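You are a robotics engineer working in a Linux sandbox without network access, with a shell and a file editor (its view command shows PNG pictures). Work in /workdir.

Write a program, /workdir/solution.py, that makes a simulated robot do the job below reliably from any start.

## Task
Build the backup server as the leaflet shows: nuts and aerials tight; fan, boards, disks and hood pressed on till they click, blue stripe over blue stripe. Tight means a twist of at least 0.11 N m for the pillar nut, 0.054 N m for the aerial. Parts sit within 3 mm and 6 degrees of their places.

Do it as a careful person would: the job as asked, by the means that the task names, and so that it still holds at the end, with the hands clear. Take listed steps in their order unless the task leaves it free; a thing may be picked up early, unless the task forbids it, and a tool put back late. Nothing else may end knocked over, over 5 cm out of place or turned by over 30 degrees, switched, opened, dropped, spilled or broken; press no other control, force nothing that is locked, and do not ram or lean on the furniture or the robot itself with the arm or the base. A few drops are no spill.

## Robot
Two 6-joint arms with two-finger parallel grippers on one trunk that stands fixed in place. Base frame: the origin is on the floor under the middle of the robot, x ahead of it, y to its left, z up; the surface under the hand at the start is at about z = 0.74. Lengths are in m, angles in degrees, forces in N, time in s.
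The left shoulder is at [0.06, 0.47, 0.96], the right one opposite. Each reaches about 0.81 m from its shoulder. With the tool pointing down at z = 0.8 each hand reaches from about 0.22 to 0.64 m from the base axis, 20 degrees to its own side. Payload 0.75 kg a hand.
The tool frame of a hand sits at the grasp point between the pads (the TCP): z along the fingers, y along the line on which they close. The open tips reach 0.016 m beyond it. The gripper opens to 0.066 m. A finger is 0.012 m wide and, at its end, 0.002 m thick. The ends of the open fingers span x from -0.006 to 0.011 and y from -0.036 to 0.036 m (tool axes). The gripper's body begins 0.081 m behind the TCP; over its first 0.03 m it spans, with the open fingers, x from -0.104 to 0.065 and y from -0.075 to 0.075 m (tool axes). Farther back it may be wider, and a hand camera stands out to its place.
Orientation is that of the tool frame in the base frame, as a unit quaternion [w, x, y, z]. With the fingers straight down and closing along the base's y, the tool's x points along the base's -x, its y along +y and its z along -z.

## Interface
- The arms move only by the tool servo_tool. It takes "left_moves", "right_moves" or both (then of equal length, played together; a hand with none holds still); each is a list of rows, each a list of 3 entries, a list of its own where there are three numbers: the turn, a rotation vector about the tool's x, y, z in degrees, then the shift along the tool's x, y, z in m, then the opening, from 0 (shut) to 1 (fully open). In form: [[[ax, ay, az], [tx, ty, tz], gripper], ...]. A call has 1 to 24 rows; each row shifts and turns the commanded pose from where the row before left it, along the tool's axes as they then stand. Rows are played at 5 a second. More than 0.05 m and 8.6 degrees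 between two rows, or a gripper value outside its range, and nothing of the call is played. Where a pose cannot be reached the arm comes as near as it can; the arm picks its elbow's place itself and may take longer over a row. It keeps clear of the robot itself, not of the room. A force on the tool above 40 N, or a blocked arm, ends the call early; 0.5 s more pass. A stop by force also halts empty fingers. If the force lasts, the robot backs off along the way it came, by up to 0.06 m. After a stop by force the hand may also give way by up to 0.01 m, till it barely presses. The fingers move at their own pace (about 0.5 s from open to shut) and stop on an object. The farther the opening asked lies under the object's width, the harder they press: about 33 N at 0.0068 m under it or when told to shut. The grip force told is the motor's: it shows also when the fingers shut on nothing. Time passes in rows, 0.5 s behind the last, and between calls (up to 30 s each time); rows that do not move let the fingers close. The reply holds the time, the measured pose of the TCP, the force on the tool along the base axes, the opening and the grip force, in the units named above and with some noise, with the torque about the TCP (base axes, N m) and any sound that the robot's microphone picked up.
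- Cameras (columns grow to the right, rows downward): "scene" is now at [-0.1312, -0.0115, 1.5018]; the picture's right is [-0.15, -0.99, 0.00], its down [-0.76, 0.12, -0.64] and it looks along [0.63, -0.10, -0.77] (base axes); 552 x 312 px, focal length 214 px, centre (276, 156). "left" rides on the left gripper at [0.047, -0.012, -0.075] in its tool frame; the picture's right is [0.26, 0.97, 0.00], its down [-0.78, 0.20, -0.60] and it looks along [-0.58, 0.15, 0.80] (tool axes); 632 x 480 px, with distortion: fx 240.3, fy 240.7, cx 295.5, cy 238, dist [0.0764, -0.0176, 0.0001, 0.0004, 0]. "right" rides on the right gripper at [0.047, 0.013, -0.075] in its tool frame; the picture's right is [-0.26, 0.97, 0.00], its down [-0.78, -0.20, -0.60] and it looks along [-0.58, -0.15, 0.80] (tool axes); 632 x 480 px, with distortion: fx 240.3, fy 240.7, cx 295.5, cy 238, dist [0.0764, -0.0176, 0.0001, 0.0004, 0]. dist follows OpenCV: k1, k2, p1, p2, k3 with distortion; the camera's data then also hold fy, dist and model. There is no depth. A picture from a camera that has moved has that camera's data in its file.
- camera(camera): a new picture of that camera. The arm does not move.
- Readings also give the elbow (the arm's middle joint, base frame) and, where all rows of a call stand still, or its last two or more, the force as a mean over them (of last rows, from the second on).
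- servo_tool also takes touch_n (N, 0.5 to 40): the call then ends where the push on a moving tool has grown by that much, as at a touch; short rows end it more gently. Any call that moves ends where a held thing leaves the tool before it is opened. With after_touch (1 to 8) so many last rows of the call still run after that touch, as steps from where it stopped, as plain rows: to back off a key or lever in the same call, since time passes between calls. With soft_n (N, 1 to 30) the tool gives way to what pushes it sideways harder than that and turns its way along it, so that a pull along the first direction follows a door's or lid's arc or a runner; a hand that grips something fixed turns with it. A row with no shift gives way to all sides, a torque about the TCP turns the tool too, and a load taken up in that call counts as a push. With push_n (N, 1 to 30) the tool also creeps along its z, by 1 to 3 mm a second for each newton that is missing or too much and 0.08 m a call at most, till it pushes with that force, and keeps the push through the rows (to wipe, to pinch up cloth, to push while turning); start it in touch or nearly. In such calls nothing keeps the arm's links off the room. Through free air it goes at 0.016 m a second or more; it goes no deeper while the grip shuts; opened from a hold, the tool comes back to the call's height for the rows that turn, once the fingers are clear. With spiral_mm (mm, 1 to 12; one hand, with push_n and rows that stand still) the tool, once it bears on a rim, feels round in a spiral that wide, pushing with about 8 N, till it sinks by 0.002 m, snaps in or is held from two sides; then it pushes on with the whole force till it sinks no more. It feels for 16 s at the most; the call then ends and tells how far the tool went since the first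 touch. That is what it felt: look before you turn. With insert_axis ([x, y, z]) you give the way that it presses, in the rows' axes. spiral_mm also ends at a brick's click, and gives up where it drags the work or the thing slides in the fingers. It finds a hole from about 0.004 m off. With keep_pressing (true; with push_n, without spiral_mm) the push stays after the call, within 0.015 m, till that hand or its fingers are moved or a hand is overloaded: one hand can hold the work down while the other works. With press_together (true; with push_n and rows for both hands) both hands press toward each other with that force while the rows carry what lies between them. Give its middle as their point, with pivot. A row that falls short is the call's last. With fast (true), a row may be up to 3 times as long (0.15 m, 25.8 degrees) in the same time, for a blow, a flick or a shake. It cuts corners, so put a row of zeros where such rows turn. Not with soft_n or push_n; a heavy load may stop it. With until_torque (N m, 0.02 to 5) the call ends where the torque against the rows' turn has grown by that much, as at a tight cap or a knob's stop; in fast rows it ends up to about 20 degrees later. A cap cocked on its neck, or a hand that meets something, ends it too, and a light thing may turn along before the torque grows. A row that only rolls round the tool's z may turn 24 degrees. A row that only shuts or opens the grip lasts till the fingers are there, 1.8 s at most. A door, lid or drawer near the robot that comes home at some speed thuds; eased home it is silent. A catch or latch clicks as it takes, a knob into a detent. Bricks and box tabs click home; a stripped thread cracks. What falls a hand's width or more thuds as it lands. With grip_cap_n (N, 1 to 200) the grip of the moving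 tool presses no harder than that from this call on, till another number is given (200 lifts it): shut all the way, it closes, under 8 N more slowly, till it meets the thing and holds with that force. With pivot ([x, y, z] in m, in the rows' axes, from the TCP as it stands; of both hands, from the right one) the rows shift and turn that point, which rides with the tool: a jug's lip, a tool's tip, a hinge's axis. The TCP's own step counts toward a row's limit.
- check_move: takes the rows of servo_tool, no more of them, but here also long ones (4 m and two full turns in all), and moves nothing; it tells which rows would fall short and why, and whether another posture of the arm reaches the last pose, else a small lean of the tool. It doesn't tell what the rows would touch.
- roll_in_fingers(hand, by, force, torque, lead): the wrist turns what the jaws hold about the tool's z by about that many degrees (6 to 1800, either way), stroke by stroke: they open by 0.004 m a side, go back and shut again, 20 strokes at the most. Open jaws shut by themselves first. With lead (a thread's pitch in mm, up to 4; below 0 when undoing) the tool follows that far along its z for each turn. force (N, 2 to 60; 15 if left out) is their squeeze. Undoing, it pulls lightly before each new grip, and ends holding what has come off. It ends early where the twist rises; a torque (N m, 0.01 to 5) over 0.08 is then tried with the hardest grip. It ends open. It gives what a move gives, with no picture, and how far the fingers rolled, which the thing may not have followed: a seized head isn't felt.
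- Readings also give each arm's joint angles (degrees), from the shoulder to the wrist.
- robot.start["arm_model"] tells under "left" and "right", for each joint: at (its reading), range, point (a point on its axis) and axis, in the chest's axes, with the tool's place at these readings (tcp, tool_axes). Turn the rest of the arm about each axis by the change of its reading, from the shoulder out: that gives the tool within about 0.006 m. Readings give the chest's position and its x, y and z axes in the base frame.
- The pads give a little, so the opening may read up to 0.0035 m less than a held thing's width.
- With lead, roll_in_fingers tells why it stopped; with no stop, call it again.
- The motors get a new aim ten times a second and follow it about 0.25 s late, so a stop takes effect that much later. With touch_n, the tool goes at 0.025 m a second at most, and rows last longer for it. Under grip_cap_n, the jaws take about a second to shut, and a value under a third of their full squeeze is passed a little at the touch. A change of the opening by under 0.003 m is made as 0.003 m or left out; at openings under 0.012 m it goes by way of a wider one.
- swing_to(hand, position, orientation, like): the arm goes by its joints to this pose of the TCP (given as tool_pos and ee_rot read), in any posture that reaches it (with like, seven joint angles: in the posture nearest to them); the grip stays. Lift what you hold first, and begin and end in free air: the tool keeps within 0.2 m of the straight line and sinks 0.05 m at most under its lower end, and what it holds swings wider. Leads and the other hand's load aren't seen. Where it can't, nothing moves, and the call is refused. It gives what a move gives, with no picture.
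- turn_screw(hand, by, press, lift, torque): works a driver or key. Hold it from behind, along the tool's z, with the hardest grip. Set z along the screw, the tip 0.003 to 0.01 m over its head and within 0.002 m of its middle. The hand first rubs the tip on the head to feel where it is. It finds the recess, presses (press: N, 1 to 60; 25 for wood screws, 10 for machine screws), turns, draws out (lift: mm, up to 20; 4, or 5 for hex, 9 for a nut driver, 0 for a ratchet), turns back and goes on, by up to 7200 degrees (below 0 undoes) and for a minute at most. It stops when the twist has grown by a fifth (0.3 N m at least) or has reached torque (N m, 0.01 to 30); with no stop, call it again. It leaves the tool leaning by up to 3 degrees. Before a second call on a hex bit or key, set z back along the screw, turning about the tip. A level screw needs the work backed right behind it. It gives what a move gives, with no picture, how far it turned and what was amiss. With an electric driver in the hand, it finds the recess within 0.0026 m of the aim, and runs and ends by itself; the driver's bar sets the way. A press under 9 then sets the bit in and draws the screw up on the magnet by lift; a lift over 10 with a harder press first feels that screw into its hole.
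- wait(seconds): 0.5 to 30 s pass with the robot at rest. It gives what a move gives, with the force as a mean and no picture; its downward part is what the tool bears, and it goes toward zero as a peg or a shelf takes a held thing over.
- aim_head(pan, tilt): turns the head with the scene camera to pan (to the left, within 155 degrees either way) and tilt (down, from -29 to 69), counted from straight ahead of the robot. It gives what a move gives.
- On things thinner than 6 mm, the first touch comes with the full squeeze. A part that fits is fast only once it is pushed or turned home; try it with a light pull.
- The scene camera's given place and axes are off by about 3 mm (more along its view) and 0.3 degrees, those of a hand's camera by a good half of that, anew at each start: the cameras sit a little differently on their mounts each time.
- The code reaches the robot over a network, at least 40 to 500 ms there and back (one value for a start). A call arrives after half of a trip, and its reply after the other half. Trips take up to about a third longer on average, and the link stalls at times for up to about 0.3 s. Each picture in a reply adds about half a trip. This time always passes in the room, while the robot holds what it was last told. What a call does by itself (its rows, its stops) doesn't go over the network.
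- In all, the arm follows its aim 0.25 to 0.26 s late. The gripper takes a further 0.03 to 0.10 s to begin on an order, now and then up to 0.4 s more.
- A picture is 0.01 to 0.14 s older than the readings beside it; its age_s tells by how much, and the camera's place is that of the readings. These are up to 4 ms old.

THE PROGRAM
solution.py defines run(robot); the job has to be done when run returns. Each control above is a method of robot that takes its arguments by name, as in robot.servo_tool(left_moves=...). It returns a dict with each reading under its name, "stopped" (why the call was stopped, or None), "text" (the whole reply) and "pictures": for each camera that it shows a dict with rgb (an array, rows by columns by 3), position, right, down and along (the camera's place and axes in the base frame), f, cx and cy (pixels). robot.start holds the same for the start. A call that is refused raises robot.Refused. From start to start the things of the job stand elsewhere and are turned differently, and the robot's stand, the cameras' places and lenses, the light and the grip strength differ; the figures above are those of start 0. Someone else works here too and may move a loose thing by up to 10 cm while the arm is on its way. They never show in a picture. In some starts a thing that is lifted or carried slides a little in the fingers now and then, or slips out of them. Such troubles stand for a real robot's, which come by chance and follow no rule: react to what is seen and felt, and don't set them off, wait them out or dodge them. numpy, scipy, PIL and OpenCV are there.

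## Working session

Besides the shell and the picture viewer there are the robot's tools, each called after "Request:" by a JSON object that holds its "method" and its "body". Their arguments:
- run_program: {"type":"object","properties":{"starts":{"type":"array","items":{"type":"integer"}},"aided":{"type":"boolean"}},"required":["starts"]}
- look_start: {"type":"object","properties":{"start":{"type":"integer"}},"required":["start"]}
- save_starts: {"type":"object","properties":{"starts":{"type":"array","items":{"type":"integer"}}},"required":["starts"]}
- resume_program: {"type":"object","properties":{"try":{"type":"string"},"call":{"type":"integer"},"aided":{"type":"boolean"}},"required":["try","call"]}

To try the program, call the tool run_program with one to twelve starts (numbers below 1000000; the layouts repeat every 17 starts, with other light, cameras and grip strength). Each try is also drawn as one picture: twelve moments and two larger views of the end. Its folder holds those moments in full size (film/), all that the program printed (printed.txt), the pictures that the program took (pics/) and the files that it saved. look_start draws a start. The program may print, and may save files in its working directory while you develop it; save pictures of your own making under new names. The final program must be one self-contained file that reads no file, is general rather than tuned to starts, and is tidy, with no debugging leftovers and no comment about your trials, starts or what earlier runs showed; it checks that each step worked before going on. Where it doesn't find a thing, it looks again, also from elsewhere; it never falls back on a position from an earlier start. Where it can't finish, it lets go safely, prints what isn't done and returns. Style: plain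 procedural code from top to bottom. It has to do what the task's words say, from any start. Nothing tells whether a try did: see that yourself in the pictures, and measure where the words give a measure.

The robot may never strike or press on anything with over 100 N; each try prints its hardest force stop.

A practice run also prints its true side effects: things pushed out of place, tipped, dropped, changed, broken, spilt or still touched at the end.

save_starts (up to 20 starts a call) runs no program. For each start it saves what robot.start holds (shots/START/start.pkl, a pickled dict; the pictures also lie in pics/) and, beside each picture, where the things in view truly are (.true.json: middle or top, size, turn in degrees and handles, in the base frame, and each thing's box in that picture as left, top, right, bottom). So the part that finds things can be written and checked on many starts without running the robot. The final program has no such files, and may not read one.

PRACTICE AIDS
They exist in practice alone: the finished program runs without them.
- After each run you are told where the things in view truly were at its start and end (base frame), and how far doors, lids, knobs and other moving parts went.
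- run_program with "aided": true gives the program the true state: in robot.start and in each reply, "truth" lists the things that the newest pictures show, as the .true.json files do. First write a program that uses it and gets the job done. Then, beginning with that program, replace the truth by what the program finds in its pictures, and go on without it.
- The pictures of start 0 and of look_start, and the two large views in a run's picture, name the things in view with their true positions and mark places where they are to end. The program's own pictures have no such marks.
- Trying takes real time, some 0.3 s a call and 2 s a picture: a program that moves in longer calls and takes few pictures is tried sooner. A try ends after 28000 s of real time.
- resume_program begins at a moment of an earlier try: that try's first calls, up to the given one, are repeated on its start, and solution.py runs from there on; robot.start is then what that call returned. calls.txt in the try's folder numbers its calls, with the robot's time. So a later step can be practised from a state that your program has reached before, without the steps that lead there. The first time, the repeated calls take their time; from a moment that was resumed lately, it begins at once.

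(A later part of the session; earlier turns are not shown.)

```bash
cd /workdir; cat src/30_vision.py src/35_world.py
```

```text
# ---------------------------------------------------------------- pictures

# Shadows change brightness but not colour, so a change of colour counts for more.
COLOUR_FIRST = (1.8 * np.eye(3) - 1.1 / 3).astype(np.float32)


def make_view(picture):
    image = cv2.GaussianBlur(picture["rgb"].astype(np.float32), (0, 0), 0.6)
    axes = Rotation.from_matrix(np.array([picture["right"], picture["down"], picture["along"]]).T).as_matrix()
    return dict(rgb=picture["rgb"], image=image, told=frame(axes, picture["position"]),
                focal=np.array([picture["f"], picture.get("fy", picture["f"])]),
                centre=np.array([picture["cx"], picture["cy"]]), dist=np.array(picture.get("dist", [0.0] * 5), float),
                gain=np.percentile(image[::4, ::4].reshape(-1, 3), 88, axis=0) / LOOKS["table"][0])


def project(view, points):
    """Pixels of points that are given in the camera's frame."""
    k1, k2, p1, p2, k3 = view["dist"]
    depth = np.maximum(points[..., 2], 1e-3)
    x, y = points[..., 0] / depth, points[..., 1] / depth
    r2 = np.minimum(x * x + y * y, 3.5)
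    scale = 1 + r2 * (k1 + r2 * (k2 + r2 * k3))
    return np.stack([x * scale + 2 * p1 * x * y + p2 * (r2 + 2 * x * x),
                     y * scale + 2 * p2 * x * y + p1 * (r2 + 2 * y * y)], -1) * view["focal"] + view["centre"]


def in_picture(view, pixels, margin=3):
    rows, columns = view["image"].shape[:2]
    return ((pixels >= margin) & (pixels < np.array([columns, rows]) - 1 - margin)).all(-1)


def sample(image, pixels):
    pixels = np.clip(pixels, -1e4, 1e4).astype(np.float32)
    return cv2.remap(image, pixels[..., 0], pixels[..., 1], cv2.INTER_LINEAR, borderMode=cv2.BORDER_REPLICATE)


def cast(rays, bodies, up):
    """What rays from the camera meet first: depth, colour and how far that may stray.

    bodies: (shape, pose in the camera's frame). up: the vertical in the camera's frame.
    """
    depth = np.full(len(rays), np.inf)
    colour = np.tile(np.array(LOOKS["table"][0], float), (len(rays), 1))
    stray = np.full(len(rays), float(LOOKS["table"][2]))
    for shape, pose in bodies:
        eye = inverse(pose)[:3, 3]
        ways = rays @ pose[:3, :3]
        ways[np.abs(ways) < 1e-9] = 1e-9
        a, b = (shape["low"] - eye) / ways, (shape["high"] - eye) / ways
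        near = np.flatnonzero(np.maximum(np.minimum(a, b).max(1), 0) < np.maximum(a, b).min(1))
        if not len(near):
            continue
        normals = shape["planes"][:, :3].astype(np.float32)
        facing = ways[near].astype(np.float32) @ normals.T
        facing[np.abs(facing) < 1e-9] = 1e-9
        reach = -(normals @ eye + shape["planes"][:, 3]).astype(np.float32) / facing
        entries = np.where(facing < 0, reach, -np.inf)
        enter = np.maximum.reduceat(entries, shape["first"], axis=1)
        leave = np.minimum.reduceat(np.where(facing > 0, reach, np.inf), shape["first"], axis=1)
        enter[(enter > leave) | (enter < 0)] = np.inf
        solid, hit = enter.argmin(1), enter.min(1)
        first = hit < depth[near]
        face = (entries[first] == hit[first, None]).argmax(1)
        level = np.clip(normals[face] @ (up @ pose[:3, :3]), 0, 1)[:, None]
        looks = shape["looks"][solid[first]]
        depth[near[first]] = hit[first]
        colour[near[first]] = looks[:, :3] * level + looks[:, 3:6] * (1 - level)
        stray[near[first]] = looks[:, 6]
    return depth, colour, stray


def visible_edges(view, shape, pose, bodies, up, spacing=4.0, most=500):
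    """Edge points of a shape that the picture should show, with the change of colour across each."""
    points, steps, owner = [shape["points"]], [shape["steps"]], [shape["owner"]]
    for i, solid in enumerate(shape["solids"]):
        if solid["seen"] and solid["taper"] is not None:
            outline = rod_outline(solid, inverse(pose)[:3, 3])
            points, steps, owner = points + [outline[0]], steps + [outline[1]], owner + [np.full(len(outline[0]), i)]
    points, steps, owner = np.vstack(points), np.vstack(steps), np.concatenate(owner)
    seen = apply(pose, points)
    pixels = project(view, seen)
    length = norm(project(view, apply(pose, points + steps)) - pixels)
    length *= in_picture(view, pixels) & (seen[:, 2] > 0.015)
    density = shape["seen"][owner]
    share = np.minimum(length / max(spacing, length @ density / (5 * most)), 1) * density
    keep = np.flatnonzero(np.diff(np.floor(np.cumsum(share)), prepend=0) > 0)
    rays = seen[keep] / seen[keep, 2:]
    clear = cast(rays, bodies, up)[0] > seen[keep, 2] - 0.4 * MM
    keep, rays = keep[clear], rays[clear]
    way = steps[keep] @ pose[:3, :3].T
    way = unit(way - rays * way[:, 2:])
    aside = np.c_[-way[:, 1], way[:, 0], np.zeros(len(way))] / view["focal"][0]
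    depth, colour, stray = (v.reshape(4, len(keep), *v.shape[1:]) for v in
                            cast(np.vstack([rays + aside * d for d in (-0.6, 0.6, -2, 2)]), bodies, up))
    sharp, wide, stray = colour[1] - colour[0], colour[3] - colour[2], np.hypot(stray[0], stray[1])
    change = (sharp + wide) / 2
    good = (norm(sharp) > 22) & (norm(change) > 22) & ((sharp * wide).sum(1) > 0.3 * norm(sharp) ** 2)
    good &= depth[:2].min(0) > seen[keep, 2] * 0.96
    good &= depth[2:].min(0) > seen[keep, 2] * 0.85
    keep = keep[good]
    return dict(points=points[keep], steps=steps[keep], owner=owner[keep], change=change[good] * view["gain"],
                signed=norm(change[good]) > 1.9 * stray[good])


def edge_pixels(view, edges, pose):
    pixels = project(view, apply(pose, edges["points"]))
    way = unit(project(view, apply(pose, edges["points"] + 0.2 * edges["steps"])) - pixels)
    return pixels, np.c_[-way[:, 1], way[:, 0]]


def edge_answer(edges, slope):
    """How well colour slopes (edge, trial, rgb) agree with the change expected at each edge; 1 is in full."""
    change, slope = edges["change"] @ COLOUR_FIRST, slope @ COLOUR_FIRST
    size = norm(change)[:, None]
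    along = np.einsum("etc,ec->et", slope, change) / size
    along = np.where(edges["signed"][:, None], along, np.abs(along))
    return np.maximum(along, 0) ** 2 / (norm(slope) + 1e-6) / (0.075 * size + 4)


def find_edges(view, edges, pose, reach):
    """Adds to `edges` the best few places across each at which the picture shows such a change."""
    pixels, normals = edge_pixels(view, edges, pose)
    offsets = np.arange(-reach - 1, reach + 1.01, 0.5)
    line = pixels[:, None] + offsets[:, None] * normals[:, None]
    way = np.c_[normals[:, 1], -normals[:, 0]][:, None]
    profile = sum(sample(view["image"], line + way * d) for d in (-1.0, 0.0, 1.0)) / 3
    answer = edge_answer(edges, profile[:, 2:] - profile[:, :-2])
    left, middle, right = answer[:, :-2], answer[:, 1:-1], answer[:, 2:]
    peaks = np.where((middle > left) & (middle >= right) & (middle > 0.25), middle, 0)
    places = offsets[2:-2] + 0.25 * (left - right) / np.minimum(left + right - 2 * middle, -1e-6)
    best = np.argsort(-peaks, axis=1)[:, :4]
    strength = np.take_along_axis(peaks, best, 1)
    edges.update(pixels=pixels, normals=normals, places=np.take_along_axis(places, best, 1),
                 strength=np.tanh(strength) * np.sqrt(strength / (strength[:, :1] + 1e-9)))


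def edge_misfit(view, edges, pose, width):
    """Each edge's distance to its likeliest match, its weight, and how a twist of the shape changes that distance."""
    seen = apply(pose, edges["points"])
    pixels = project(view, seen)
    gaps = edges["places"] - ((pixels - edges["pixels"]) * edges["normals"]).sum(1)[:, None]
    weights = edges["strength"] / (1 + (gaps / width) ** 2) ** 2
    best = weights.argmax(1)[:, None]
    slope = np.stack([((project(view, seen + axis * 1e-5) - pixels) * edges["normals"]).sum(1) / 1e-5
                      for axis in pose[:3, :3].T], 1)
    return (np.take_along_axis(gaps, best, 1)[:, 0], np.take_along_axis(weights, best, 1)[:, 0],
            np.c_[slope, np.cross(edges["points"], slope)])


def slopes(view):
    """Colour slopes along the columns and the rows, smoothed for a coarse search."""
    if "slopes" not in view:
        smooth = cv2.GaussianBlur(view["image"], (0, 0), 0.9)
        view["slopes"] = [cv2.Sobel(smooth, cv2.CV_32F, dx, 1 - dx, scale=0.18) for dx in (1, 0)]
    return view["slopes"]


def score_poses(view, edges, poses, most=130):
    """For each pose of the shape, the share of its edges that the picture bears out."""
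    edges = {key: value[::max(1, len(value) // most)] for key, value in edges.items()}
    scores = []
    for batch in np.array_split(np.asarray(poses, np.float32), len(poses) // 1500 + 1):
        seen = np.einsum("tij,ej->eti", batch[:, :3, :3], edges["points"], optimize=True) + batch[:, :3, 3]
        pixels = project(view, seen)
        way = np.einsum("tij,ej->eti", batch[:, :3, :3], edges["steps"], optimize=True)
        way = unit(way[..., :2] - seen[..., :2] * way[..., 2:] / seen[..., 2:])
        across, down = (sample(slope, pixels) for slope in slopes(view))
        answer = edge_answer(edges, down * way[..., :1] - across * way[..., 1:])
        scores.append((np.tanh(answer) * in_picture(view, pixels)).mean(0))
    return np.concatenate(scores)


def moved_poses(pose, twists):
    steps = np.tile(np.eye(4), (len(twists), 1, 1))
    steps[:, :3, :3] = Rotation.from_rotvec(twists[:, 3:]).as_matrix()
    steps[:, :3, 3] = twists[:, :3]
    return pose @ steps


def likely_twists(view, edges, pose, doubt, count=4):
    """Tries a grid over the three ways in which the doubt moves the edges most, and gives the best few twists."""
    values, vectors = np.linalg.eigh(doubt)
    root = vectors * np.sqrt(np.maximum(values, 0))
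    pixels, normals = edge_pixels(view, edges, pose)
    effect = np.stack([((project(view, apply(pose @ from_twist(way * 0.01), edges["points"])) - pixels) * normals).sum(1)
                       for way in root.T], 1) * 100
    sizes, ways = np.linalg.svd(effect / np.sqrt(len(effect)), full_matrices=False)[1:]
    pitch = max(1.3, (np.prod(np.maximum(6 * sizes[:3], 1.3)) / 9000) ** (1 / 3))
    axes = [np.arange(-int(3 * size / pitch), int(3 * size / pitch) + 1) * pitch for size in sizes[:3]]
    grid = np.stack(np.meshgrid(*axes), -1).reshape(-1, 3)
    grid = grid[norm(grid / sizes[:3]) <= 3.01]
    twists = (grid / sizes[:3]) @ ways[:3] @ root.T
    scores = score_poses(view, edges, moved_poses(pose, twists)) - 0.004 * norm(grid / sizes[:3]) ** 2
    best = []
    while len(best) < count and scores.max() > (0.8 * top if best else -1):
        i = scores.argmax()
        top = top if best else scores[i]
        best.append(twists[i])
        scores[norm(grid - grid[i]) < 2.2 * pitch] = -1
    return best


def settle_twist(view, edges, pose, twist, trust, reach):
    """Pulls the shape's edges onto the picture's. Gives the twist, what the picture says about it, and the share found."""
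    find_edges(view, edges, pose @ from_twist(twist), reach)
    worth = min(1.0, 150 / len(edges["points"])) / 0.7 ** 2
    for width in [w for w in (4, 3, 2, 1.5, 1.2, 1, 1) if w < reach]:
        gaps, weights, slope = edge_misfit(view, edges, pose @ from_twist(twist), width)
        told = slope.T @ (slope * weights[:, None]) * worth
        twist = twist + np.linalg.solve(told + trust, slope.T @ (weights * gaps) * worth - trust @ twist)
    return twist, told, weights.mean()


def fit_shape(view, shape, pose, doubt, bodies, up):
    """Finds a shape near `pose` (camera frame), with `doubt` the covariance of the twist that takes it to the truth."""
    edges = visible_edges(view, shape, pose, bodies + [(shape, pose)], up, spacing=3.0)
    if len(edges["points"]) < 12:
        return None
    trust = np.linalg.inv(doubt)
    trials = [settle_twist(view, dict(edges), pose, twist, trust, 5) for twist in likely_twists(view, edges, pose, doubt)]
    twist = max(trials, key=lambda t: t[2] - 0.003 * t[0] @ trust @ t[0])[0]
    found = pose @ from_twist(twist)
    edges = visible_edges(view, shape, found, bodies + [(shape, found)], up, spacing=3.0)
    if len(edges["points"]) < 12:
        return None
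    twist, told, share = settle_twist(view, edges, pose, twist, trust, 3)
    return dict(twist=twist, told=told, trust=trust, share=share, edges=edges, pose=pose @ from_twist(twist),
                surprise=np.sqrt(twist @ trust @ twist))


# ---------------------------------------------------------------- what is known of the room

# Hands, cameras and things hang in one tree of frames. One Kalman filter holds the doubt about all of them,
# and about the offsets of the joints, by which a hand truly lies some degrees from where it is read.

MOUNTS = {"left": from_twist(np.array([0.04705, -0.01249, -0.07465, -0.54422, -0.41868, 1.26413])),
          "right": from_twist(np.array([0.04719, 0.01224, -0.07577, -0.44837, -0.58196, 1.75971]))}
STATES = [hand + part for hand in HANDS for part in ("", " joints", " camera")] + list(THINGS)
SLOT = {name: slice(6 * i, 6 * i + 6) for i, name in enumerate(STATES)}
DOUBT = np.zeros((6 * len(STATES), 6 * len(STATES)))
NODES = {}


def spread(shifts, turns):
    """The covariance of a twist, from its deviations in mm and degrees."""
    return np.diag(np.r_[np.ones(3) * shifts * MM, np.ones(3) * turns * DEG] ** 2)


def spread_about(centre, shifts, turns):
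    """The same, where the deviations are given along and about the axes of the frame `centre`."""
    return adjoint(centre) @ spread(shifts, turns) @ adjoint(centre).T


WOBBLE = spread(0.9, 0.3)
MOUNT_DOUBT = spread((1.2, 1.2, 2.3), 0.22)
OFFSETS_DOUBT = np.diag((np.array([1.2, 0.5, 0.5, 2.5, 2.0, 2.5]) * DEG) ** 2)


def note(name, parent, pose, doubt):
    """Starts afresh with a thing that lies at `pose` in its parent's frame."""
    NODES[name] = dict(parent=parent, pose=pose)
    DOUBT[SLOT[name]] = DOUBT[:, SLOT[name]] = 0
    loosen(name, doubt)


def loosen(name, doubt):
    DOUBT[SLOT[name], SLOT[name]] += doubt


def pose_of(name):
    if name is None:
        return np.eye(4)
    node = NODES[name]
    if name in HANDS:
        return tool_pose(name, node["joints"] + node["offsets"]) @ node["pose"]
    return pose_of(node["parent"]) @ node["pose"]


def between(base, name):
    return inverse(pose_of(base)) @ pose_of(name)


def sway(name):
    """How the filter's states move a frame, as a twist in that frame."""
    slope = np.zeros((6, len(DOUBT)))
    if name is None:
        return slope
    node = NODES[name]
    if name in HANDS:
        slope[:, SLOT[name + " joints"]] = np.kron(np.eye(2), pose_of(name)[:3, :3].T) @ jacobian(name, node["joints"] + node["offsets"])
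    else:
        slope = adjoint(inverse(node["pose"])) @ sway(node["parent"])
    slope[:, SLOT[name]] += np.eye(6)
    return slope


def sway_between(base, name):
    return sway(name) - adjoint(between(name, base)) @ sway(base)


def doubt_between(base, name):
    slope = sway_between(base, name)
    return slope @ DOUBT @ slope.T


def learn(base, name, told, pull):
    """Takes in a measure of one frame from another: its information matrix, and that times the twist measured."""
    slope = sway_between(base, name)
    gain = DOUBT @ slope.T @ np.linalg.inv(np.eye(6) + told @ slope @ DOUBT @ slope.T)
    change = gain @ pull
    DOUBT[:] -= gain @ told @ slope @ DOUBT
    DOUBT[:] = (DOUBT + DOUBT.T) / 2
    for key, node in NODES.items():
        node["pose"] = node["pose"] @ from_twist(change[SLOT[key]])
    for hand in HANDS:
        NODES[hand]["offsets"] += change[SLOT[hand + " joints"]]


def insist(base, name, pose, doubt):
    """Takes in that a thing lies at `pose` in the frame of `base`, give or take `doubt`."""
    told = np.linalg.inv(doubt)
    learn(base, name, told, told @ to_twist(between(name, base) @ pose))


def attach(name, parent):
    """From now on the thing moves with this parent."""
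    change = np.eye(len(DOUBT))
    change[SLOT[name]] = sway_between(parent, name)
    DOUBT[:] = change @ DOUBT @ change.T
    NODES[name].update(pose=between(parent, name), parent=parent)


def reframe(name, offset):
    """Moves a thing's frame by this offset, with its doubt."""
    change = np.eye(len(DOUBT))
    change[SLOT[name], SLOT[name]] = adjoint(inverse(offset))
    DOUBT[:] = change @ DOUBT @ change.T
    NODES[name]["pose"] = NODES[name]["pose"] @ offset


def rides_on(name, base):
    return name == base or (name in NODES and rides_on(NODES[name]["parent"], base))


def stand_at(hand, joints):
    """Notes new joint readings. The farther the hand has gone, the less its small stray is still the same."""
    node = NODES[hand]
    gone = norm(to_twist(inverse(tool_pose(hand, node["joints"])) @ tool_pose(hand, joints)) * (1, 1, 1, 0.12, 0.12, 0.12))
    kept = np.exp(-(gone / 0.2) ** 1.5)
    DOUBT[SLOT[hand]] *= kept
    DOUBT[:, SLOT[hand]] *= kept
    loosen(hand, (1 - kept ** 2) * WOBBLE)
    node.update(joints=joints, pose=from_twist(kept * to_twist(node["pose"])))


def readings_for(hand, pose):
    """The joint readings at which the hand truly has this pose (or these poses)."""
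    return joints_for(hand, pose @ inverse(NODES[hand]["pose"])) - NODES[hand]["offsets"]


def note_hands():
    NODES.clear()
    for hand in HANDS:
        note(hand, None, np.eye(4), WOBBLE)
        note(hand + " camera", hand, MOUNTS[hand], MOUNT_DOUBT)
        NODES[hand].update(joints=np.zeros(6), offsets=np.zeros(6))
        DOUBT[SLOT[hand + " joints"]] = DOUBT[:, SLOT[hand + " joints"]] = 0
        loosen(hand + " joints", OFFSETS_DOUBT)
```

```bash
cd /workdir; cat src/40_arms.py src/42_room.py src/45_looking.py
```

```text
# ---------------------------------------------------------------- moving the arms

# The joints sag under gravity and have a dead band, so each aim is set beyond its goal by both.
SAG = np.array([[0, 0, 0], [-2.5, -2.1, -0.55], [0, -2.0, -0.5], [0, 0, -2.0], [0, 0, -2.6], [0, 0, 0]]) * DEG
DEAD_BAND = np.array([0.35, 0.15, 0.37, 0.14, 0.1, 0.28]) * DEG
BAND_PER_SAG = np.array([0, 0.55, 0, 0, 0, 0])
FULL_WIDTH = 0.066
LEVERS = np.array([1, 1, 1, 0.05, 0.05, 0.05])

ARMS = {}
SESSION = {}


class Trouble(Exception):
    """A step did not go as it should."""


def take_readings(reply):
    for hand in HANDS:
        joints = np.delete(reply[hand + "_joint angles"], 2) * DEG * JOINT_SIGNS[hand]
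        slope = jacobian(hand, joints)[:3] * 0.035 * DEG
        gap = reply[hand + "_tool_pos"] - tool_pose(hand, joints)[:3, 3]
        joints += slope.T @ np.linalg.solve(slope @ slope.T + (0.08 * MM) ** 2 * np.eye(3), gap) * 0.035 * DEG
        ARMS[hand].update(joints=joints, width=reply[hand + "_width"], squeeze=reply[hand + "_grasp_force"],
                          force=np.array(reply[hand + "_wrist_force"]), torque=np.array(reply[hand + "_wrist_torque"]))
        stand_at(hand, joints)
    SESSION["heard"] += "".join(line for line in reply.get("text", "").splitlines() if "heard" in line)
    return reply


def sag(hand, joints):
    frames = joint_frames(hand, joints)
    elbow, wrist, tcp = frames[2][:3, 3], frames[3][:3, 3], apply(frames[5], HAND_LENGTH * Z)
    links = np.array([elbow - SHOULDERS[hand], wrist - elbow, tcp - wrist])
    axes = np.array([T[:3, :3] @ axis for T, axis in zip(frames, JOINT_AXES)])
    return (SAG * (axes @ np.cross(links, -Z).T)).sum(1)


def yielding(hand, joints, wrench):
    """How far the aims must lie beyond the joints for the tool to exert this force and torque."""
    return jacobian(hand, joints).T @ wrench / STIFFNESS


def lead(hand, joints, ways):
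    """How far each aim must lie beyond its joint to move it this way (-1 or 1), or to leave it at rest (0)."""
    droop = sag(hand, joints) + yielding(hand, joints, np.r_[ARMS[hand]["load"] * Z, 0, 0, 0])
    low, high = ARMS[hand]["slack"] + droop + np.outer((-1, 1), DEAD_BAND + BAND_PER_SAG * np.abs(droop))
    return (high + low) / 2 + ways * np.maximum(high - low, 0) / 2


def play(hand, rows, aim, **options):
    """Plays rows that end at these joint aims. Gives the reason if the hand was stopped on the way."""
    for first in range(0, len(rows), 24):
        reply = take_readings(SESSION["robot"].servo_tool(**{hand + "_moves": rows[first:first + 24]}, **options))
        if reply["stopped"]:
            hold_still(hand)
            return reply["stopped"]
    ARMS[hand]["aim"] = aim
    return None


def send(hand, aims, width=None, **options):
    """Leads the hand through these joint aims."""
    arm = ARMS[hand]
    arm["opening"] = arm["opening"] if width is None else float(np.clip(width / FULL_WIDTH, 0, 1))
    rows = []
    for last, aim in zip([arm["aim"]] + aims, aims):
        whole = to_twist(inverse(tool_pose(hand, last)) @ tool_pose(hand, aim))
        count = 1 + int(max(norm(whole[:3]) / 0.045, norm(whole[3:]) / (8 * DEG), np.abs(aim - last).max() / (9 * DEG)))
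        poses = [tool_pose(hand, joints) for joints in np.linspace(last, aim, count + 1)]
        steps = [to_twist(inverse(a) @ b) for a, b in zip(poses, poses[1:])]
        rows += [[(step[3:] / DEG).tolist(), step[:3].tolist(), arm["opening"]] for step in steps]
    return play(hand, rows, aims[-1], **options)


def roll(hand, angle, pace=23 * DEG, **options):
    """Turns the last joint alone to this angle, by so much in a row."""
    aim, opening = ARMS[hand]["aim"], ARMS[hand]["opening"]
    count = 1 + int(abs(angle - aim[5]) / pace)
    rows = [[[0, 0, (angle - aim[5]) / count / DEG], [0, 0, 0], opening]] * count
    return play(hand, rows, np.r_[aim[:5], angle], **options)


def ways_between(hand, start, goal):
    return np.sign(goal - start) * (np.abs(goal - start) * norm(jacobian(hand, start).T * LEVERS) > 0.2 * MM)


def glide(hand, goal, rows, push=np.zeros(6), width=None):
    """Moves straight to these joint readings, at the end pushing with this wrench if something is in the way."""
    start = ARMS[hand]["joints"]
    ways = ways_between(hand, start, goal)
    shares = (1 - np.cos(np.linspace(0.5 if rows > 3 else 1.5, np.pi, rows + 1)[1:])) / 2
    aims = [joints + lead(hand, joints, ways) for joints in start + np.outer(shares, goal - start)]
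    aims += [aims[-1] + yielding(hand, goal, push) * share for share in (0.4, 0.8, 1, 1)[:4 if push.any() else 1]]
    return send(hand, aims, width)


def move(hand, goal, pace=0.03, width=None):
    """A move through free air, with this many metres to a row."""
    start = ARMS[hand]["joints"]
    way = max(norm(jacobian(hand, (start + goal) / 2)[:3] @ (goal - start)), np.abs(goal - start).max() * 0.3)
    if glide(hand, goal, 2 + int(way / pace), width=width):
        raise Trouble("the " + hand + " hand met something")


def settle(hand, goal, tolerance=0.8 * MM, tries=4, weights=LEVERS):
    """Brings the joint readings to the goal in free air, and learns the dead bands as it goes."""
    arm = ARMS[hand]
    for _ in range(tries):
        start = arm["joints"]
        if norm(jacobian(hand, start) @ (goal - start) * weights) < tolerance:
            return True
        move(hand, goal, 6 * MM)
        ways = ways_between(hand, start, goal)
        short = np.clip(goal - arm["joints"], -0.4 * DEG, 0.4 * DEG)
        arm["slack"] += np.where([ways < 0, ways > 0], 0.3 * short, 0)
    return False


def hold_still(hand):
    """Sets the aims anew to where they leave the arm at rest; a stop loses track of them."""
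    aim = ARMS[hand]["joints"] + lead(hand, ARMS[hand]["joints"], 0)
    pose = tool_pose(hand, aim)
    x, y, z, w = Rotation.from_matrix(pose[:3, :3]).as_quat()
    like = np.insert(aim * JOINT_SIGNS[hand] / DEG, 2, 0)
    try:
        take_readings(SESSION["robot"].swing_to(hand=hand, position=pose[:3, 3].tolist(), orientation=[w, x, y, z], like=like.tolist()))
    except SESSION["robot"].Refused:
        pass
    ARMS[hand]["aim"] = aim


def wake_arms(robot):
    SESSION.update(robot=robot, heard="")
    note_hands()
    for hand in HANDS:
        ARMS[hand] = dict(opening=1.0, load=0.0, slack=np.zeros((2, 6)))
    take_readings(robot.start)
    for hand in HANDS:
        hold_still(hand)


# ---------------------------------------------------------------- room to move

DECK_FRONT, DECK_TOP = 0.185, 0.836
TIP = np.array([3.3, 0, 16.66]) * MM


def finger_balls():
    """Points on a finger with its pad in y = 0, each with the margin that it is to keep."""
    shares = np.array([0, 0.04, 0.09, 0.15, 0.22, 0.3, 0.4, 0.52, 0.65, 0.8, 1])[:, None]
    edges = (((8.6, 0), (25.5, 1)), ((-1.9, 0), (-24, 5)), ((8.6, 2), (21, 30)), ((-1.9, 2), (-22, 30)), ((3.3, 2), (0, 30)),
             ((3.3, 0), (0, 0)))
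    balls = [np.array([*tip, 16.7, 0]) + shares * (np.array([*root, -45, 2]) - [*tip, 16.7, 0]) for tip, root in edges]
    return np.vstack(balls + [(x, y, z, 7) for x in (-22, 0, 24) for y in (8, 24) for z in (-51, -64, -77)]) * MM


def body_balls():
    """The rail of the fingers, the camera before it, the block behind it, and the wrist."""
    rail = [(x, y, -95, 16) for x in (-14, 0, 14) for y in np.linspace(-64, 64, 9)]
    camera = [(x, y, -84, 13) for x in (38, 54) for y in (-13, 13)]
    block = [(x, y, z, 16) for x in (-93, -74, -55) for y in (-15, 0, 15) for z in (-95, -114)]
    return np.array(rail + camera + block + [(0, 0, -130, 40), (0, 0, -165, 48), (0, 0, -200, 55)], float) * MM


FINGER_BALLS, BODY_BALLS = finger_balls(), body_balls()


def hand_balls(width):
    return np.vstack([(FINGER_BALLS + (0, width / 2, 0, 0)) * (1, side, 1, 1) for side in SIDES] + [BODY_BALLS])


def balls_of(name):
    """Points all over a thing, in its own frame."""
    shape = shape_of(name)
    if "balls" not in shape:
        points = np.vstack([shape["points"]] + [solid_corners(solid) for solid in shape["solids"]])
        pitch = norm(shape["high"] - shape["low"]) / 22
        points = points[np.unique(np.round(points / pitch), axis=0, return_index=True)[1]]
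        shape["balls"] = np.c_[points, np.zeros(len(points))]
    return shape["balls"]


def moved_balls(pose, balls):
    return np.c_[apply(pose, balls[:, :3]), balls[:, 3]]


def shape_gaps(shape, points, within):
    """How far points lie outside a shape; exact only where that is less than `within`."""
    gaps = np.maximum(shape["low"] - points, points - shape["high"]).max(-1)
    near = gaps < within
    gaps[near] = np.maximum.reduceat(points[near] @ shape["planes"][:, :3].T + shape["planes"][:, 3], shape["first"], axis=1).min(1)
    return gaps


def clearance(poses, balls, but=(), table=True, enough=0.03):
    """For each pose, the least gap between these balls and the room, leaving out some things and what rides on them."""
    points = np.einsum("...ij,bj->...bi", poses[..., :3, :3], balls[:, :3]) + poses[..., None, :3, 3]
    x, z = points[..., 0], points[..., 2]
    gaps = np.minimum(np.maximum(x - DECK_FRONT, z - DECK_TOP), 0.8 * (SESSION.get("far", 1) - x) + 0.55 * (z - TABLE_Z))
    gaps = np.minimum(gaps, z - TABLE_Z) if table else gaps
    for name in THINGS:
        if name in NODES and not any(rides_on(name, other) for other in but):
            gaps = np.minimum(gaps, shape_gaps(shape_of(name), apply(inverse(pose_of(name)), points), enough + balls[:, 3]))
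    return np.minimum((gaps - balls[:, 3]).min(-1), enough)


def held_by(hand):
    return next((name for name in THINGS if name in NODES and NODES[name]["parent"] == hand), None)


def moving_balls(hand):
    """The hand as it is now, with what it holds."""
    held = held_by(hand)
    return np.vstack([hand_balls(ARMS[hand]["width"])] + ([moved_balls(NODES[held]["pose"], balls_of(held))] if held else []))


def true_poses(hand, readings):
    return np.array([tool_pose(hand, joints + NODES[hand]["offsets"]) for joints in readings]) @ NODES[hand]["pose"]


def raised(hand, joints, height):
    """The posture in which the hand is this much higher, drawn back toward its shoulder as far as its reach demands."""
    pose = tool_pose(hand, joints)
    back = unit((SHOULDERS[hand] - pose[:3, 3]) * (1, 1, 0))
    options = joints_for(hand, frame(p=height * Z + np.outer(np.arange(0, 0.15, 0.005), back)) @ pose)
    options[:, 5] = joints[5] + wrap(options[:, 5] - joints[5])
    return np.clip(options[np.minimum(joint_room(options), 0).argmax()], JOINT_LOW, JOINT_HIGH)


def path_clearance(hand, stops):
    readings = [joints for a, b in zip(stops, stops[1:]) for joints in np.linspace(a, b, 3 + int(np.abs(b - a).max() / (2.5 * DEG)))]
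    return clearance(true_poses(hand, readings), moving_balls(hand), [hand]).min()


def travel(hand, goal):
    """Up, across and down to these joint readings, clear of all that is known."""
    start, balls = ARMS[hand]["joints"], moving_balls(hand)
    ends = true_poses(hand, [start, goal])
    lows = [(apply(pose, balls[:, :3])[:, 2] - balls[:, 3]).min() - TABLE_Z for pose in ends]
    paths = [[start, goal]] if norm(ends[0, :3, 3] - ends[1, :3, 3]) < 0.06 and np.abs(goal - start).max() < 0.5 else []
    paths += [[start] + [raised(hand, end, height - low) for end, low in zip((start, goal), lows) if low < height - 0.01] + [goal]
              for height in (0.13, 0.17, 0.21, 0.25)]
    wanted = min(0.8 * clearance(ends, balls, [hand]).min() - 1 * MM, 0.02)
    rooms = [min(path_clearance(hand, path), wanted) for path in paths]
    if max(rooms) < min(wanted, 0):
        raise Trouble("there is no free way for the " + hand + " hand")
    for joints in paths[int(np.argmax(rooms))][1:]:
        move(hand, joints)


def park(hand):
    goal = joints_for(hand, frame(DOWN, (0.28, SHOULDERS[hand][1], 1.04)))
    if np.abs(goal - ARMS[hand]["joints"]).max() > 8 * DEG:
        travel(hand, goal)


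def other(hand):
    return HANDS[1 - HANDS.index(hand)]


# ---------------------------------------------------------------- looking

def take_view(hand):
    view = make_view(SESSION["robot"].camera(camera=hand)["pictures"][hand])
    view.update(hand=hand, width=ARMS[hand]["width"], joints=joints_for(hand, view["told"] @ inverse(MOUNTS[hand])))
    ARMS[hand]["joints"] = view["joints"]
    stand_at(hand, view["joints"])
    return view


def bodies_in(view, but=None):
    """The fingers and all known things, with their poses in the camera's frame."""
    eye = inverse(pose_of(view["hand"] + " camera"))
    tool = eye @ pose_of(view["hand"])
    return ([(FINGERS[side], tool @ shift(y=side * view["width"] / 2)) for side in SIDES]
            + [(shape_of(name), eye @ pose_of(name)) for name in THINGS if name in NODES and name != but])


def take_in(view, name, fit, floor):
    """Lets the filter learn from a fit, but never more than `floor` allows."""
    soften = np.linalg.inv(np.eye(6) + fit["told"] @ floor)
    learn(view["hand"] + " camera", name, soften @ fit["told"], soften @ (fit["told"] + fit["trust"]) @ fit["twist"])


def look_at_fingers(view):
    """The empty fingers tell how the camera sits on its mount."""
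    tip, heel = np.array([8.54, 0.05, 16.66]), np.array([-1.85, 0.05, 16.66])
    lines = ((tip, heel, np.linspace(0.25, 0.75, 5)), (heel, np.array([-23.14, 5.72, -45]), np.linspace(0.04, 0.85, 30)),
             (tip, np.array([19.95, 30.21, -45]), np.linspace(0.04, 0.45, 30)))
    points = np.vstack([((a + np.outer(shares, b - a)) * MM + Y * view["width"] / 2) * (1, side, 1)
                        for side in SIDES for a, b, shares in lines])
    steps = np.vstack([np.tile(unit(b - a) * (1, side, 1) * MM, (len(shares), 1)) for side in SIDES for a, b, shares in lines])
    edges = dict(points=points, steps=steps, change=np.full((len(points), 3), 100.0), signed=np.zeros(len(points), bool))
    hand = view["hand"]
    pose, trust, twist = between(hand + " camera", hand), np.linalg.inv(doubt_between(hand + " camera", hand)), np.zeros(6)
    for reach in (9, 5, 3):
        twist, told, share = settle_twist(view, edges, pose, twist, trust, reach)
    if share > 0.5:
        take_in(view, hand, dict(twist=twist, told=told, trust=trust), spread(0.3, 0.3))


def fit_thing(view, name, extra=0):
    camera = view["hand"] + " camera"
    doubt = doubt_between(camera, name) + spread(0.05, 0.05) + extra
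    return fit_shape(view, shape_of(name), between(camera, name), doubt, bodies_in(view, name), pose_of(camera)[2, :3])


def notice(view, name, shifted=np.zeros((6, 6))):
    """Looks for a thing where it should be, or within the doubt `shifted` of there.

    True if it is there, False if not, None if this view cannot tell.
    """
    fit = fit_thing(view, name, shifted)
    if fit is None:
        return None
    if fit["share"] < (0.42 if shifted.any() else 0.33) or fit["surprise"] > 6:
        return False
    shape = shape_of(name)
    loosen(name, shifted)
    take_in(view, name, fit, spread_about(frame(p=fit["edges"]["points"].mean(0)), 0.12, 0.012 / norm(shape["high"] - shape["low"])))
    return True
```

```bash
cd /workdir; cat src/47_search.py
```

```text
# ---------------------------------------------------------------- searching the table

CELL = 3 * MM
CELLS = np.stack(np.meshgrid(np.arange(0.14, 0.72, CELL), np.arange(-0.45, 0.60, CELL), indexing="ij"), -1)
LYING = {"nut": at(-20, 0, 4.46) @ spin(Y, 82.3 * DEG), "aerial": at(-40, 0, 7.1) @ spin(Y, 91.8 * DEG)}
# The colour that gives a thing away, the height at which it shows (mm), and the turns that its patch leaves open.
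SIGNS = {"case": ("board", 10, (0, 180)), "hood": ("hood", 86, (0, 180)), "card holder": ("wood", 14, (0, 180)),
         "peg holder": ("wood", 14, (0, 180)), "fan": ("red", 10, (0, 22, 45, 67)), "nut": ("brass", 8, (0, 180)),
         "heat sink": ("fins", 20, (0, 22, 45, 67, 90, 112, 135, 157)), "processor": ("board", 2, (0,)),
         "aerial": ("black", 8, (0, 180))}


def tint(rgb):
    """Redness, blueness and brightness, as logarithms against the table's colour."""
    level = np.log((np.asarray(rgb, np.float32) + 8) / (np.array(LOOKS["table"][0], np.float32) + 8))
    return np.stack([level[..., 0] - level[..., 1], level[..., 2] - level[..., 1], level[..., 1]], -1)


def likeness(view, look):
    """How much each pixel looks like this material, from 0 to 1."""
    if "tint" not in view:
        view["tint"] = tint(view["image"] / view["gain"].astype(np.float32))
    aim = tint(LOOKS["table" if look == "fins" else look][0])
    colour, strength = view["tint"][..., :2], norm(aim[:2])
    if strength < 0.2:
        off = (view["tint"] - aim) / (0.07 + 0.1 * strength, 0.07 + 0.1 * strength, {"table": 0.5, "hood": 0.3}.get(look, 0.7))
    else:
        along, across = colour @ aim[:2] / strength, colour @ (aim[1], -aim[0]) / strength
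        off = np.dstack([np.log(np.maximum(along, 1e-3) / strength) / (0.45 if look == "wood" else 0.75),
                         np.arctan2(across, along) / 0.25, (view["tint"][..., 2] - aim[2]) / 0.8])
    like = np.exp(-0.5 * (np.square(np.square(off))).sum(-1)).astype(np.float32)
    if look == "fins":
        grey = np.log(view["rgb"].mean(-1, dtype=np.float32) + 20)
        stripes = cv2.medianBlur(cv2.blur(np.abs(grey - cv2.medianBlur(grey, 5)), (3, 3)), 5)
        like = cv2.blur(like, (5, 5)) * np.clip(stripes / 0.04 - 0.5, 0, 1)
    return like


def camera_of(view):
    node = NODES[view["hand"]]
    return tool_pose(view["hand"], view["joints"] + node["offsets"]) @ NODES[view["hand"] + " camera"]["pose"]


def table_map(views, look, height):
    """For each cell of the table, the best likeness that any view shows at this height over it."""
    points = np.dstack([CELLS, np.full(CELLS.shape[:2], TABLE_Z + height)])
    best = np.zeros(CELLS.shape[:2], np.float32)
    for view in views:
        seen = apply(inverse(camera_of(view)), points)
        pixels = project(view, seen)
        best = np.maximum(best, sample(likeness(view, look), pixels) * (in_picture(view, pixels) & (seen[..., 2] > 0.05)))
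    return best


def stencil(shape, rest, look):
    """The thing from above: positive where it has this look, negative on a band round that patch."""
    corners = apply(rest, [shape["low"], shape["high"]])
    span = np.arange(-1, 1.001, 1 / int(np.abs(corners).max() * 1.5 / CELL + 7)) * int(np.abs(corners).max() * 1.5 / CELL + 7) * CELL
    inside = np.zeros((len(span), len(span)), np.uint8)
    for solid in shape["solids"]:
        if solid["look"] == look:
            outline = apply(rest, solid_corners(solid))[:, 1::-1] / CELL + len(span) // 2
            cv2.fillConvexPoly(inside, cv2.convexHull(np.round(outline * 16).astype(np.int32)), 1, shift=4)
    band = cv2.dilate(inside, np.ones((11, 11))) - cv2.dilate(inside, np.ones((3, 3)))
    return (inside / inside.sum() - band / band.sum()).astype(np.float32)


def likely_places(name, views, rest, count):
    """The poses on the table at which the views show the most of the thing's colour."""
    look, height, turns = SIGNS[kind_of(name)]
    found = table_map(views, look, height * MM)
    for other in THINGS:
        if other in NODES and other != name and not rides_on(other, "peg holder") and pose_of(other)[2, 3] < TABLE_Z + 0.05:
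            local = apply(inverse(pose_of(other)), np.dstack([CELLS, np.full(found.shape, pose_of(other)[2, 3])]))
            if SIGNS.get(kind_of(other), ("",))[0] == look or kind_of(other) in ("hood", "disk"):
                found[((local > shape_of(other)["low"] - CELL) & (local < shape_of(other)["high"] + CELL)).all(-1)] = 0
    kernel = stencil(shape_of(name), rest, look)
    yaws = np.arange(0, 180, 5 if len(turns) < 3 else 30)
    middle = (len(kernel) // 2,) * 2
    scores = np.array([cv2.filter2D(found, -1, cv2.warpAffine(kernel, cv2.getRotationMatrix2D(middle, float(yaw), 1), kernel.shape),
                                    borderType=cv2.BORDER_CONSTANT) for yaw in yaws])
    best, places = scores.max(0), []
    while len(places) < count and best.max() > 0.15:
        cell = np.unravel_index(best.argmax(), best.shape)
        places.append([flat(*CELLS[cell], (yaws[scores[:, cell[0], cell[1]].argmax()] + extra) * DEG) for extra in turns])
        best[norm(CELLS - CELLS[cell]) < 0.025] = 0
    return places


def recall(view):
    """Puts the hand, in thought, where it was when it took this view."""
    stand_at(view["hand"], view["joints"])
    return view


def shown(view, name):
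    """How large a thing stands in a view, counting only what is not hidden."""
    eye, shape = inverse(camera_of(view)), shape_of(name)
    probes = np.array([(x, y, 0.8) for x in np.linspace(0, 1, 4) for y in np.linspace(0, 1, 4)])
    points = apply(eye @ pose_of(name), shape["low"] + (shape["high"] - shape["low"]) * probes)
    clear = in_picture(view, project(view, points)) & (points[:, 2] > 0.02)
    others = bodies_in(recall(view), name)[:len(FINGERS) if name in HOLDERS else None]
    clear &= cast(points / points[:, 2:], others, eye[:3, 2])[0] > points[:, 2]
    return clear.mean() ** 2 * max(-unit(points.mean(0)) @ eye[:3, 2], 0) / norm(points.mean(0))


def best_first(views, name):
    worth = [shown(view, name) for view in views]
    return [views[i] for i in np.argsort(worth)[::-1] if worth[i] > 0.05 * max(worth)]


def support(view, name):
    """The share of a thing's edges that the view shows at their places."""
    eye = inverse(pose_of(recall(view)["hand"] + " camera"))
    pose = eye @ pose_of(name)
    edges = visible_edges(view, shape_of(name), pose, bodies_in(view), eye[:3, 2])
    if len(edges["points"]) < 8:
        return 0.25
    find_edges(view, edges, pose, 4)
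    return edge_misfit(view, edges, pose, 2.5)[1].mean()


def lay(name, place, rest, shifts, turns):
    """Notes a thing as resting on the table; a holder is noted with its parts."""
    rolls = not np.allclose(rest, np.eye(4))
    note(name, None, place @ rest,
         spread_about(inverse(rest), (shifts, shifts, 7 if rolls else 0.2), (0.1, 15 if rolls else 0.1, turns)))
    for part, (holder, store) in STORES.items():
        if holder == name:
            note(part, name, store, spread((0.5, 0.5, 0.2), 1.0))


def on_top(name, place, rest):
    """The place, lifted till the thing lies on what is there."""
    lifted = frame(p=np.outer(np.arange(0, 0.11, 2 * MM), Z)) @ place
    return lifted[(clearance(lifted @ rest, balls_of(name), [name], table=False) > -1.5 * MM).argmax()]


def search(name, views, rest=np.eye(4)):
    """Looks for a thing anywhere on the table and notes it. False if no view shows it."""
    trials = []
    for places in likely_places(name, views, rest, 3):
        turns = 3 if name in HOLDERS + ("case", "hood") else 9
        if turns > 3:
            tops = [on_top(name, place, rest) for place in places]
            places = [top for top in tops if top[2, 3] > TABLE_Z + 4 * MM] + places
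        lay(name, places[0], rest, 4, turns)
        for view in best_first(views, name)[:1 if turns == 3 else 2]:
            for place in places:
                lay(name, place, rest, 4, turns)
                fit = fit_thing(recall(view), name)
                if fit is not None and fit["share"] > 0.3:
                    NODES[name]["pose"] = pose_of(view["hand"] + " camera") @ fit["pose"]
                    shares = [fit["share"]] + [support(view, part) for part in STORES if STORES[part][0] == name]
                    trials.append((np.mean(shares) * (1 - 5 / len(fit["edges"]["points"])), place, turns))
        if trials and max(trial[0] for trial in trials) > 0.62:
            break
    score, place, turns = max(trials, key=lambda trial: trial[0], default=(0, None, None))
    if score < 0.36:
        NODES.pop(name, None)
        for part in STORES:
            if STORES[part][0] == name:
                NODES.pop(part, None)
        return False
    lay(name, place, rest, 4, turns)
    for view in best_first(views, name):
        notice(recall(view), name)
    return True


def ground(name):
    """Takes in that a loose part touches what lies under it."""
    drops = np.arange(6, -12, -0.25) * MM
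    clear = clearance(frame(p=np.outer(drops, Z)) @ pose_of(name), balls_of(name), [name]) > 0
    if clear[0] and not clear[-1]:
        level = frame(pose_of(name)[:3, :3].T)
        insist(None, name, above(pose_of(name), drops[clear.argmin()]), spread_about(level, (50, 50, 0.4), 90))


def think_again(views):
    """Goes through the views once more from the present estimate, which is now near enough for every fit."""
    DOUBT[:] = 0
    for hand in HANDS:
        loosen(hand, WOBBLE)
        loosen(hand + " camera", MOUNT_DOUBT)
        loosen(hand + " joints", 0.15 * OFFSETS_DOUBT)
        look_at_fingers(recall(next(view for view in views if view["hand"] == hand)))
    found = [name for name in THINGS if name in NODES and NODES[name]["parent"] is None]
    for name in found:
        rest = LYING.get(kind_of(name), np.eye(4))
        lay(name, pose_of(name) @ inverse(rest), rest, 4, 3)
    for name in found:
        for view in best_first(views, name):
            notice(recall(view), name)
        if kind_of(name) in RODS:
            ground(name)


def covered(name, margin):
    """The cells of the table that lie under a thing or within this margin of it."""
    shape, pose = shape_of(name), pose_of(name)
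    corners = apply(pose, shape["low"] + (shape["high"] - shape["low"]) * np.array(list(np.ndindex(2, 2, 2))))
    cells = np.zeros(CELLS.shape[:2], np.uint8)
    cv2.fillConvexPoly(cells, cv2.convexHull(np.round((corners[:, :2] - CELLS[0, 0])[:, ::-1] / CELL).astype(np.int32)), 1)
    return cv2.distanceTransform(1 - cells, cv2.DIST_L2, 5) * CELL <= margin


def map_the_table(views):
    """Notes for each cell how far it is from the table's edges and from things that are no part of the job."""
    bare = table_map(views, "table", 0) > 0.3
    under = np.any([covered(name, 0) for name in THINGS], axis=0)
    rows, columns = np.flatnonzero(under.any(1)), np.flatnonzero(under.any(0))
    SESSION["far"] = CELLS[rows[-1], 0, 0] + 0.01
    bare |= np.any([covered(name, 0.045 if name == "hood" else 0.02) for name in THINGS], axis=0)
    near = np.flatnonzero(bare[:, columns[0]:columns[-1]].mean(1) > 0.75)[0]
    bare[:near] = bare[rows[-1] + 4:] = bare[:, :max(columns[0] - 3, 0)] = False
    bare = cv2.medianBlur(bare.astype(np.uint8), 5)
    SESSION["bare"] = cv2.distanceTransform(np.pad(bare, 1), cv2.DIST_L2, 5)[1:-1, 1:-1] * CELL


def camera_at(x, y, z, tip, swivel):
    """A hand's camera that looks down, tipped forward and swivelled by so many degrees."""
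    return frame(turn(Z, swivel * DEG) @ turn(Y, -tip * DEG) @ np.array([[0, 1, 0], [1, 0, 0], [0, 0, -1]]), (x, y, z))


LOOKOUTS = ({"left": ((0.30, 0.13, 1.09, 22, 0), (0.31, 0.10, 1.12, 48, -10), (0.33, 0.33, 1.12, 50, 5), (0.29, 0.32, 1.13, 28, 0)),
             "right": ((0.30, -0.13, 1.09, 20, 0), (0.28, -0.06, 1.12, 38, 10), (0.34, -0.14, 1.12, 52, 0))},
            {"left": ((0.42, 0.19, 1.08, 38, -30), (0.47, 0.32, 1.08, 34, 0), (0.29, 0.05, 1.08, 24, -20), (0.38, 0.46, 1.10, 25, 0)),
             "right": ((0.42, -0.19, 1.08, 38, 30), (0.47, -0.33, 1.08, 32, 10), (0.30, -0.30, 1.08, 15, 0))})


def views_from(lookouts):
    views = []
    for hand in HANDS:
        if held_by(hand) != "hood":
            park(other(hand))
            for lookout in lookouts[hand]:
                travel(hand, joints_for(hand, camera_at(*lookout) @ inverse(MOUNTS[hand])))
                views.append(take_view(hand))
            park(hand)
    return views


def back_to_now():
    for hand in HANDS:
        stand_at(hand, ARMS[hand]["joints"])


def first_survey():
    """Finds all that the job needs, and maps the table."""
    views = []
    for lookouts in LOOKOUTS:
        views += views_from(lookouts)
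        for hand in HANDS:
            look_at_fingers(recall(next(view for view in views[::-1] if view["hand"] == hand)))
        missing = [name for name in ("case", "hood") + HOLDERS + ("fan", "heat sink", "nut 1", "nut 2")
                   if name not in NODES and not search(name, views, LYING.get(kind_of(name), np.eye(4)))]
        if not missing:
            think_again(views)
            map_the_table(views)
        back_to_now()
        if not missing:
            return
    raise Trouble("not found: " + ", ".join(missing))
```

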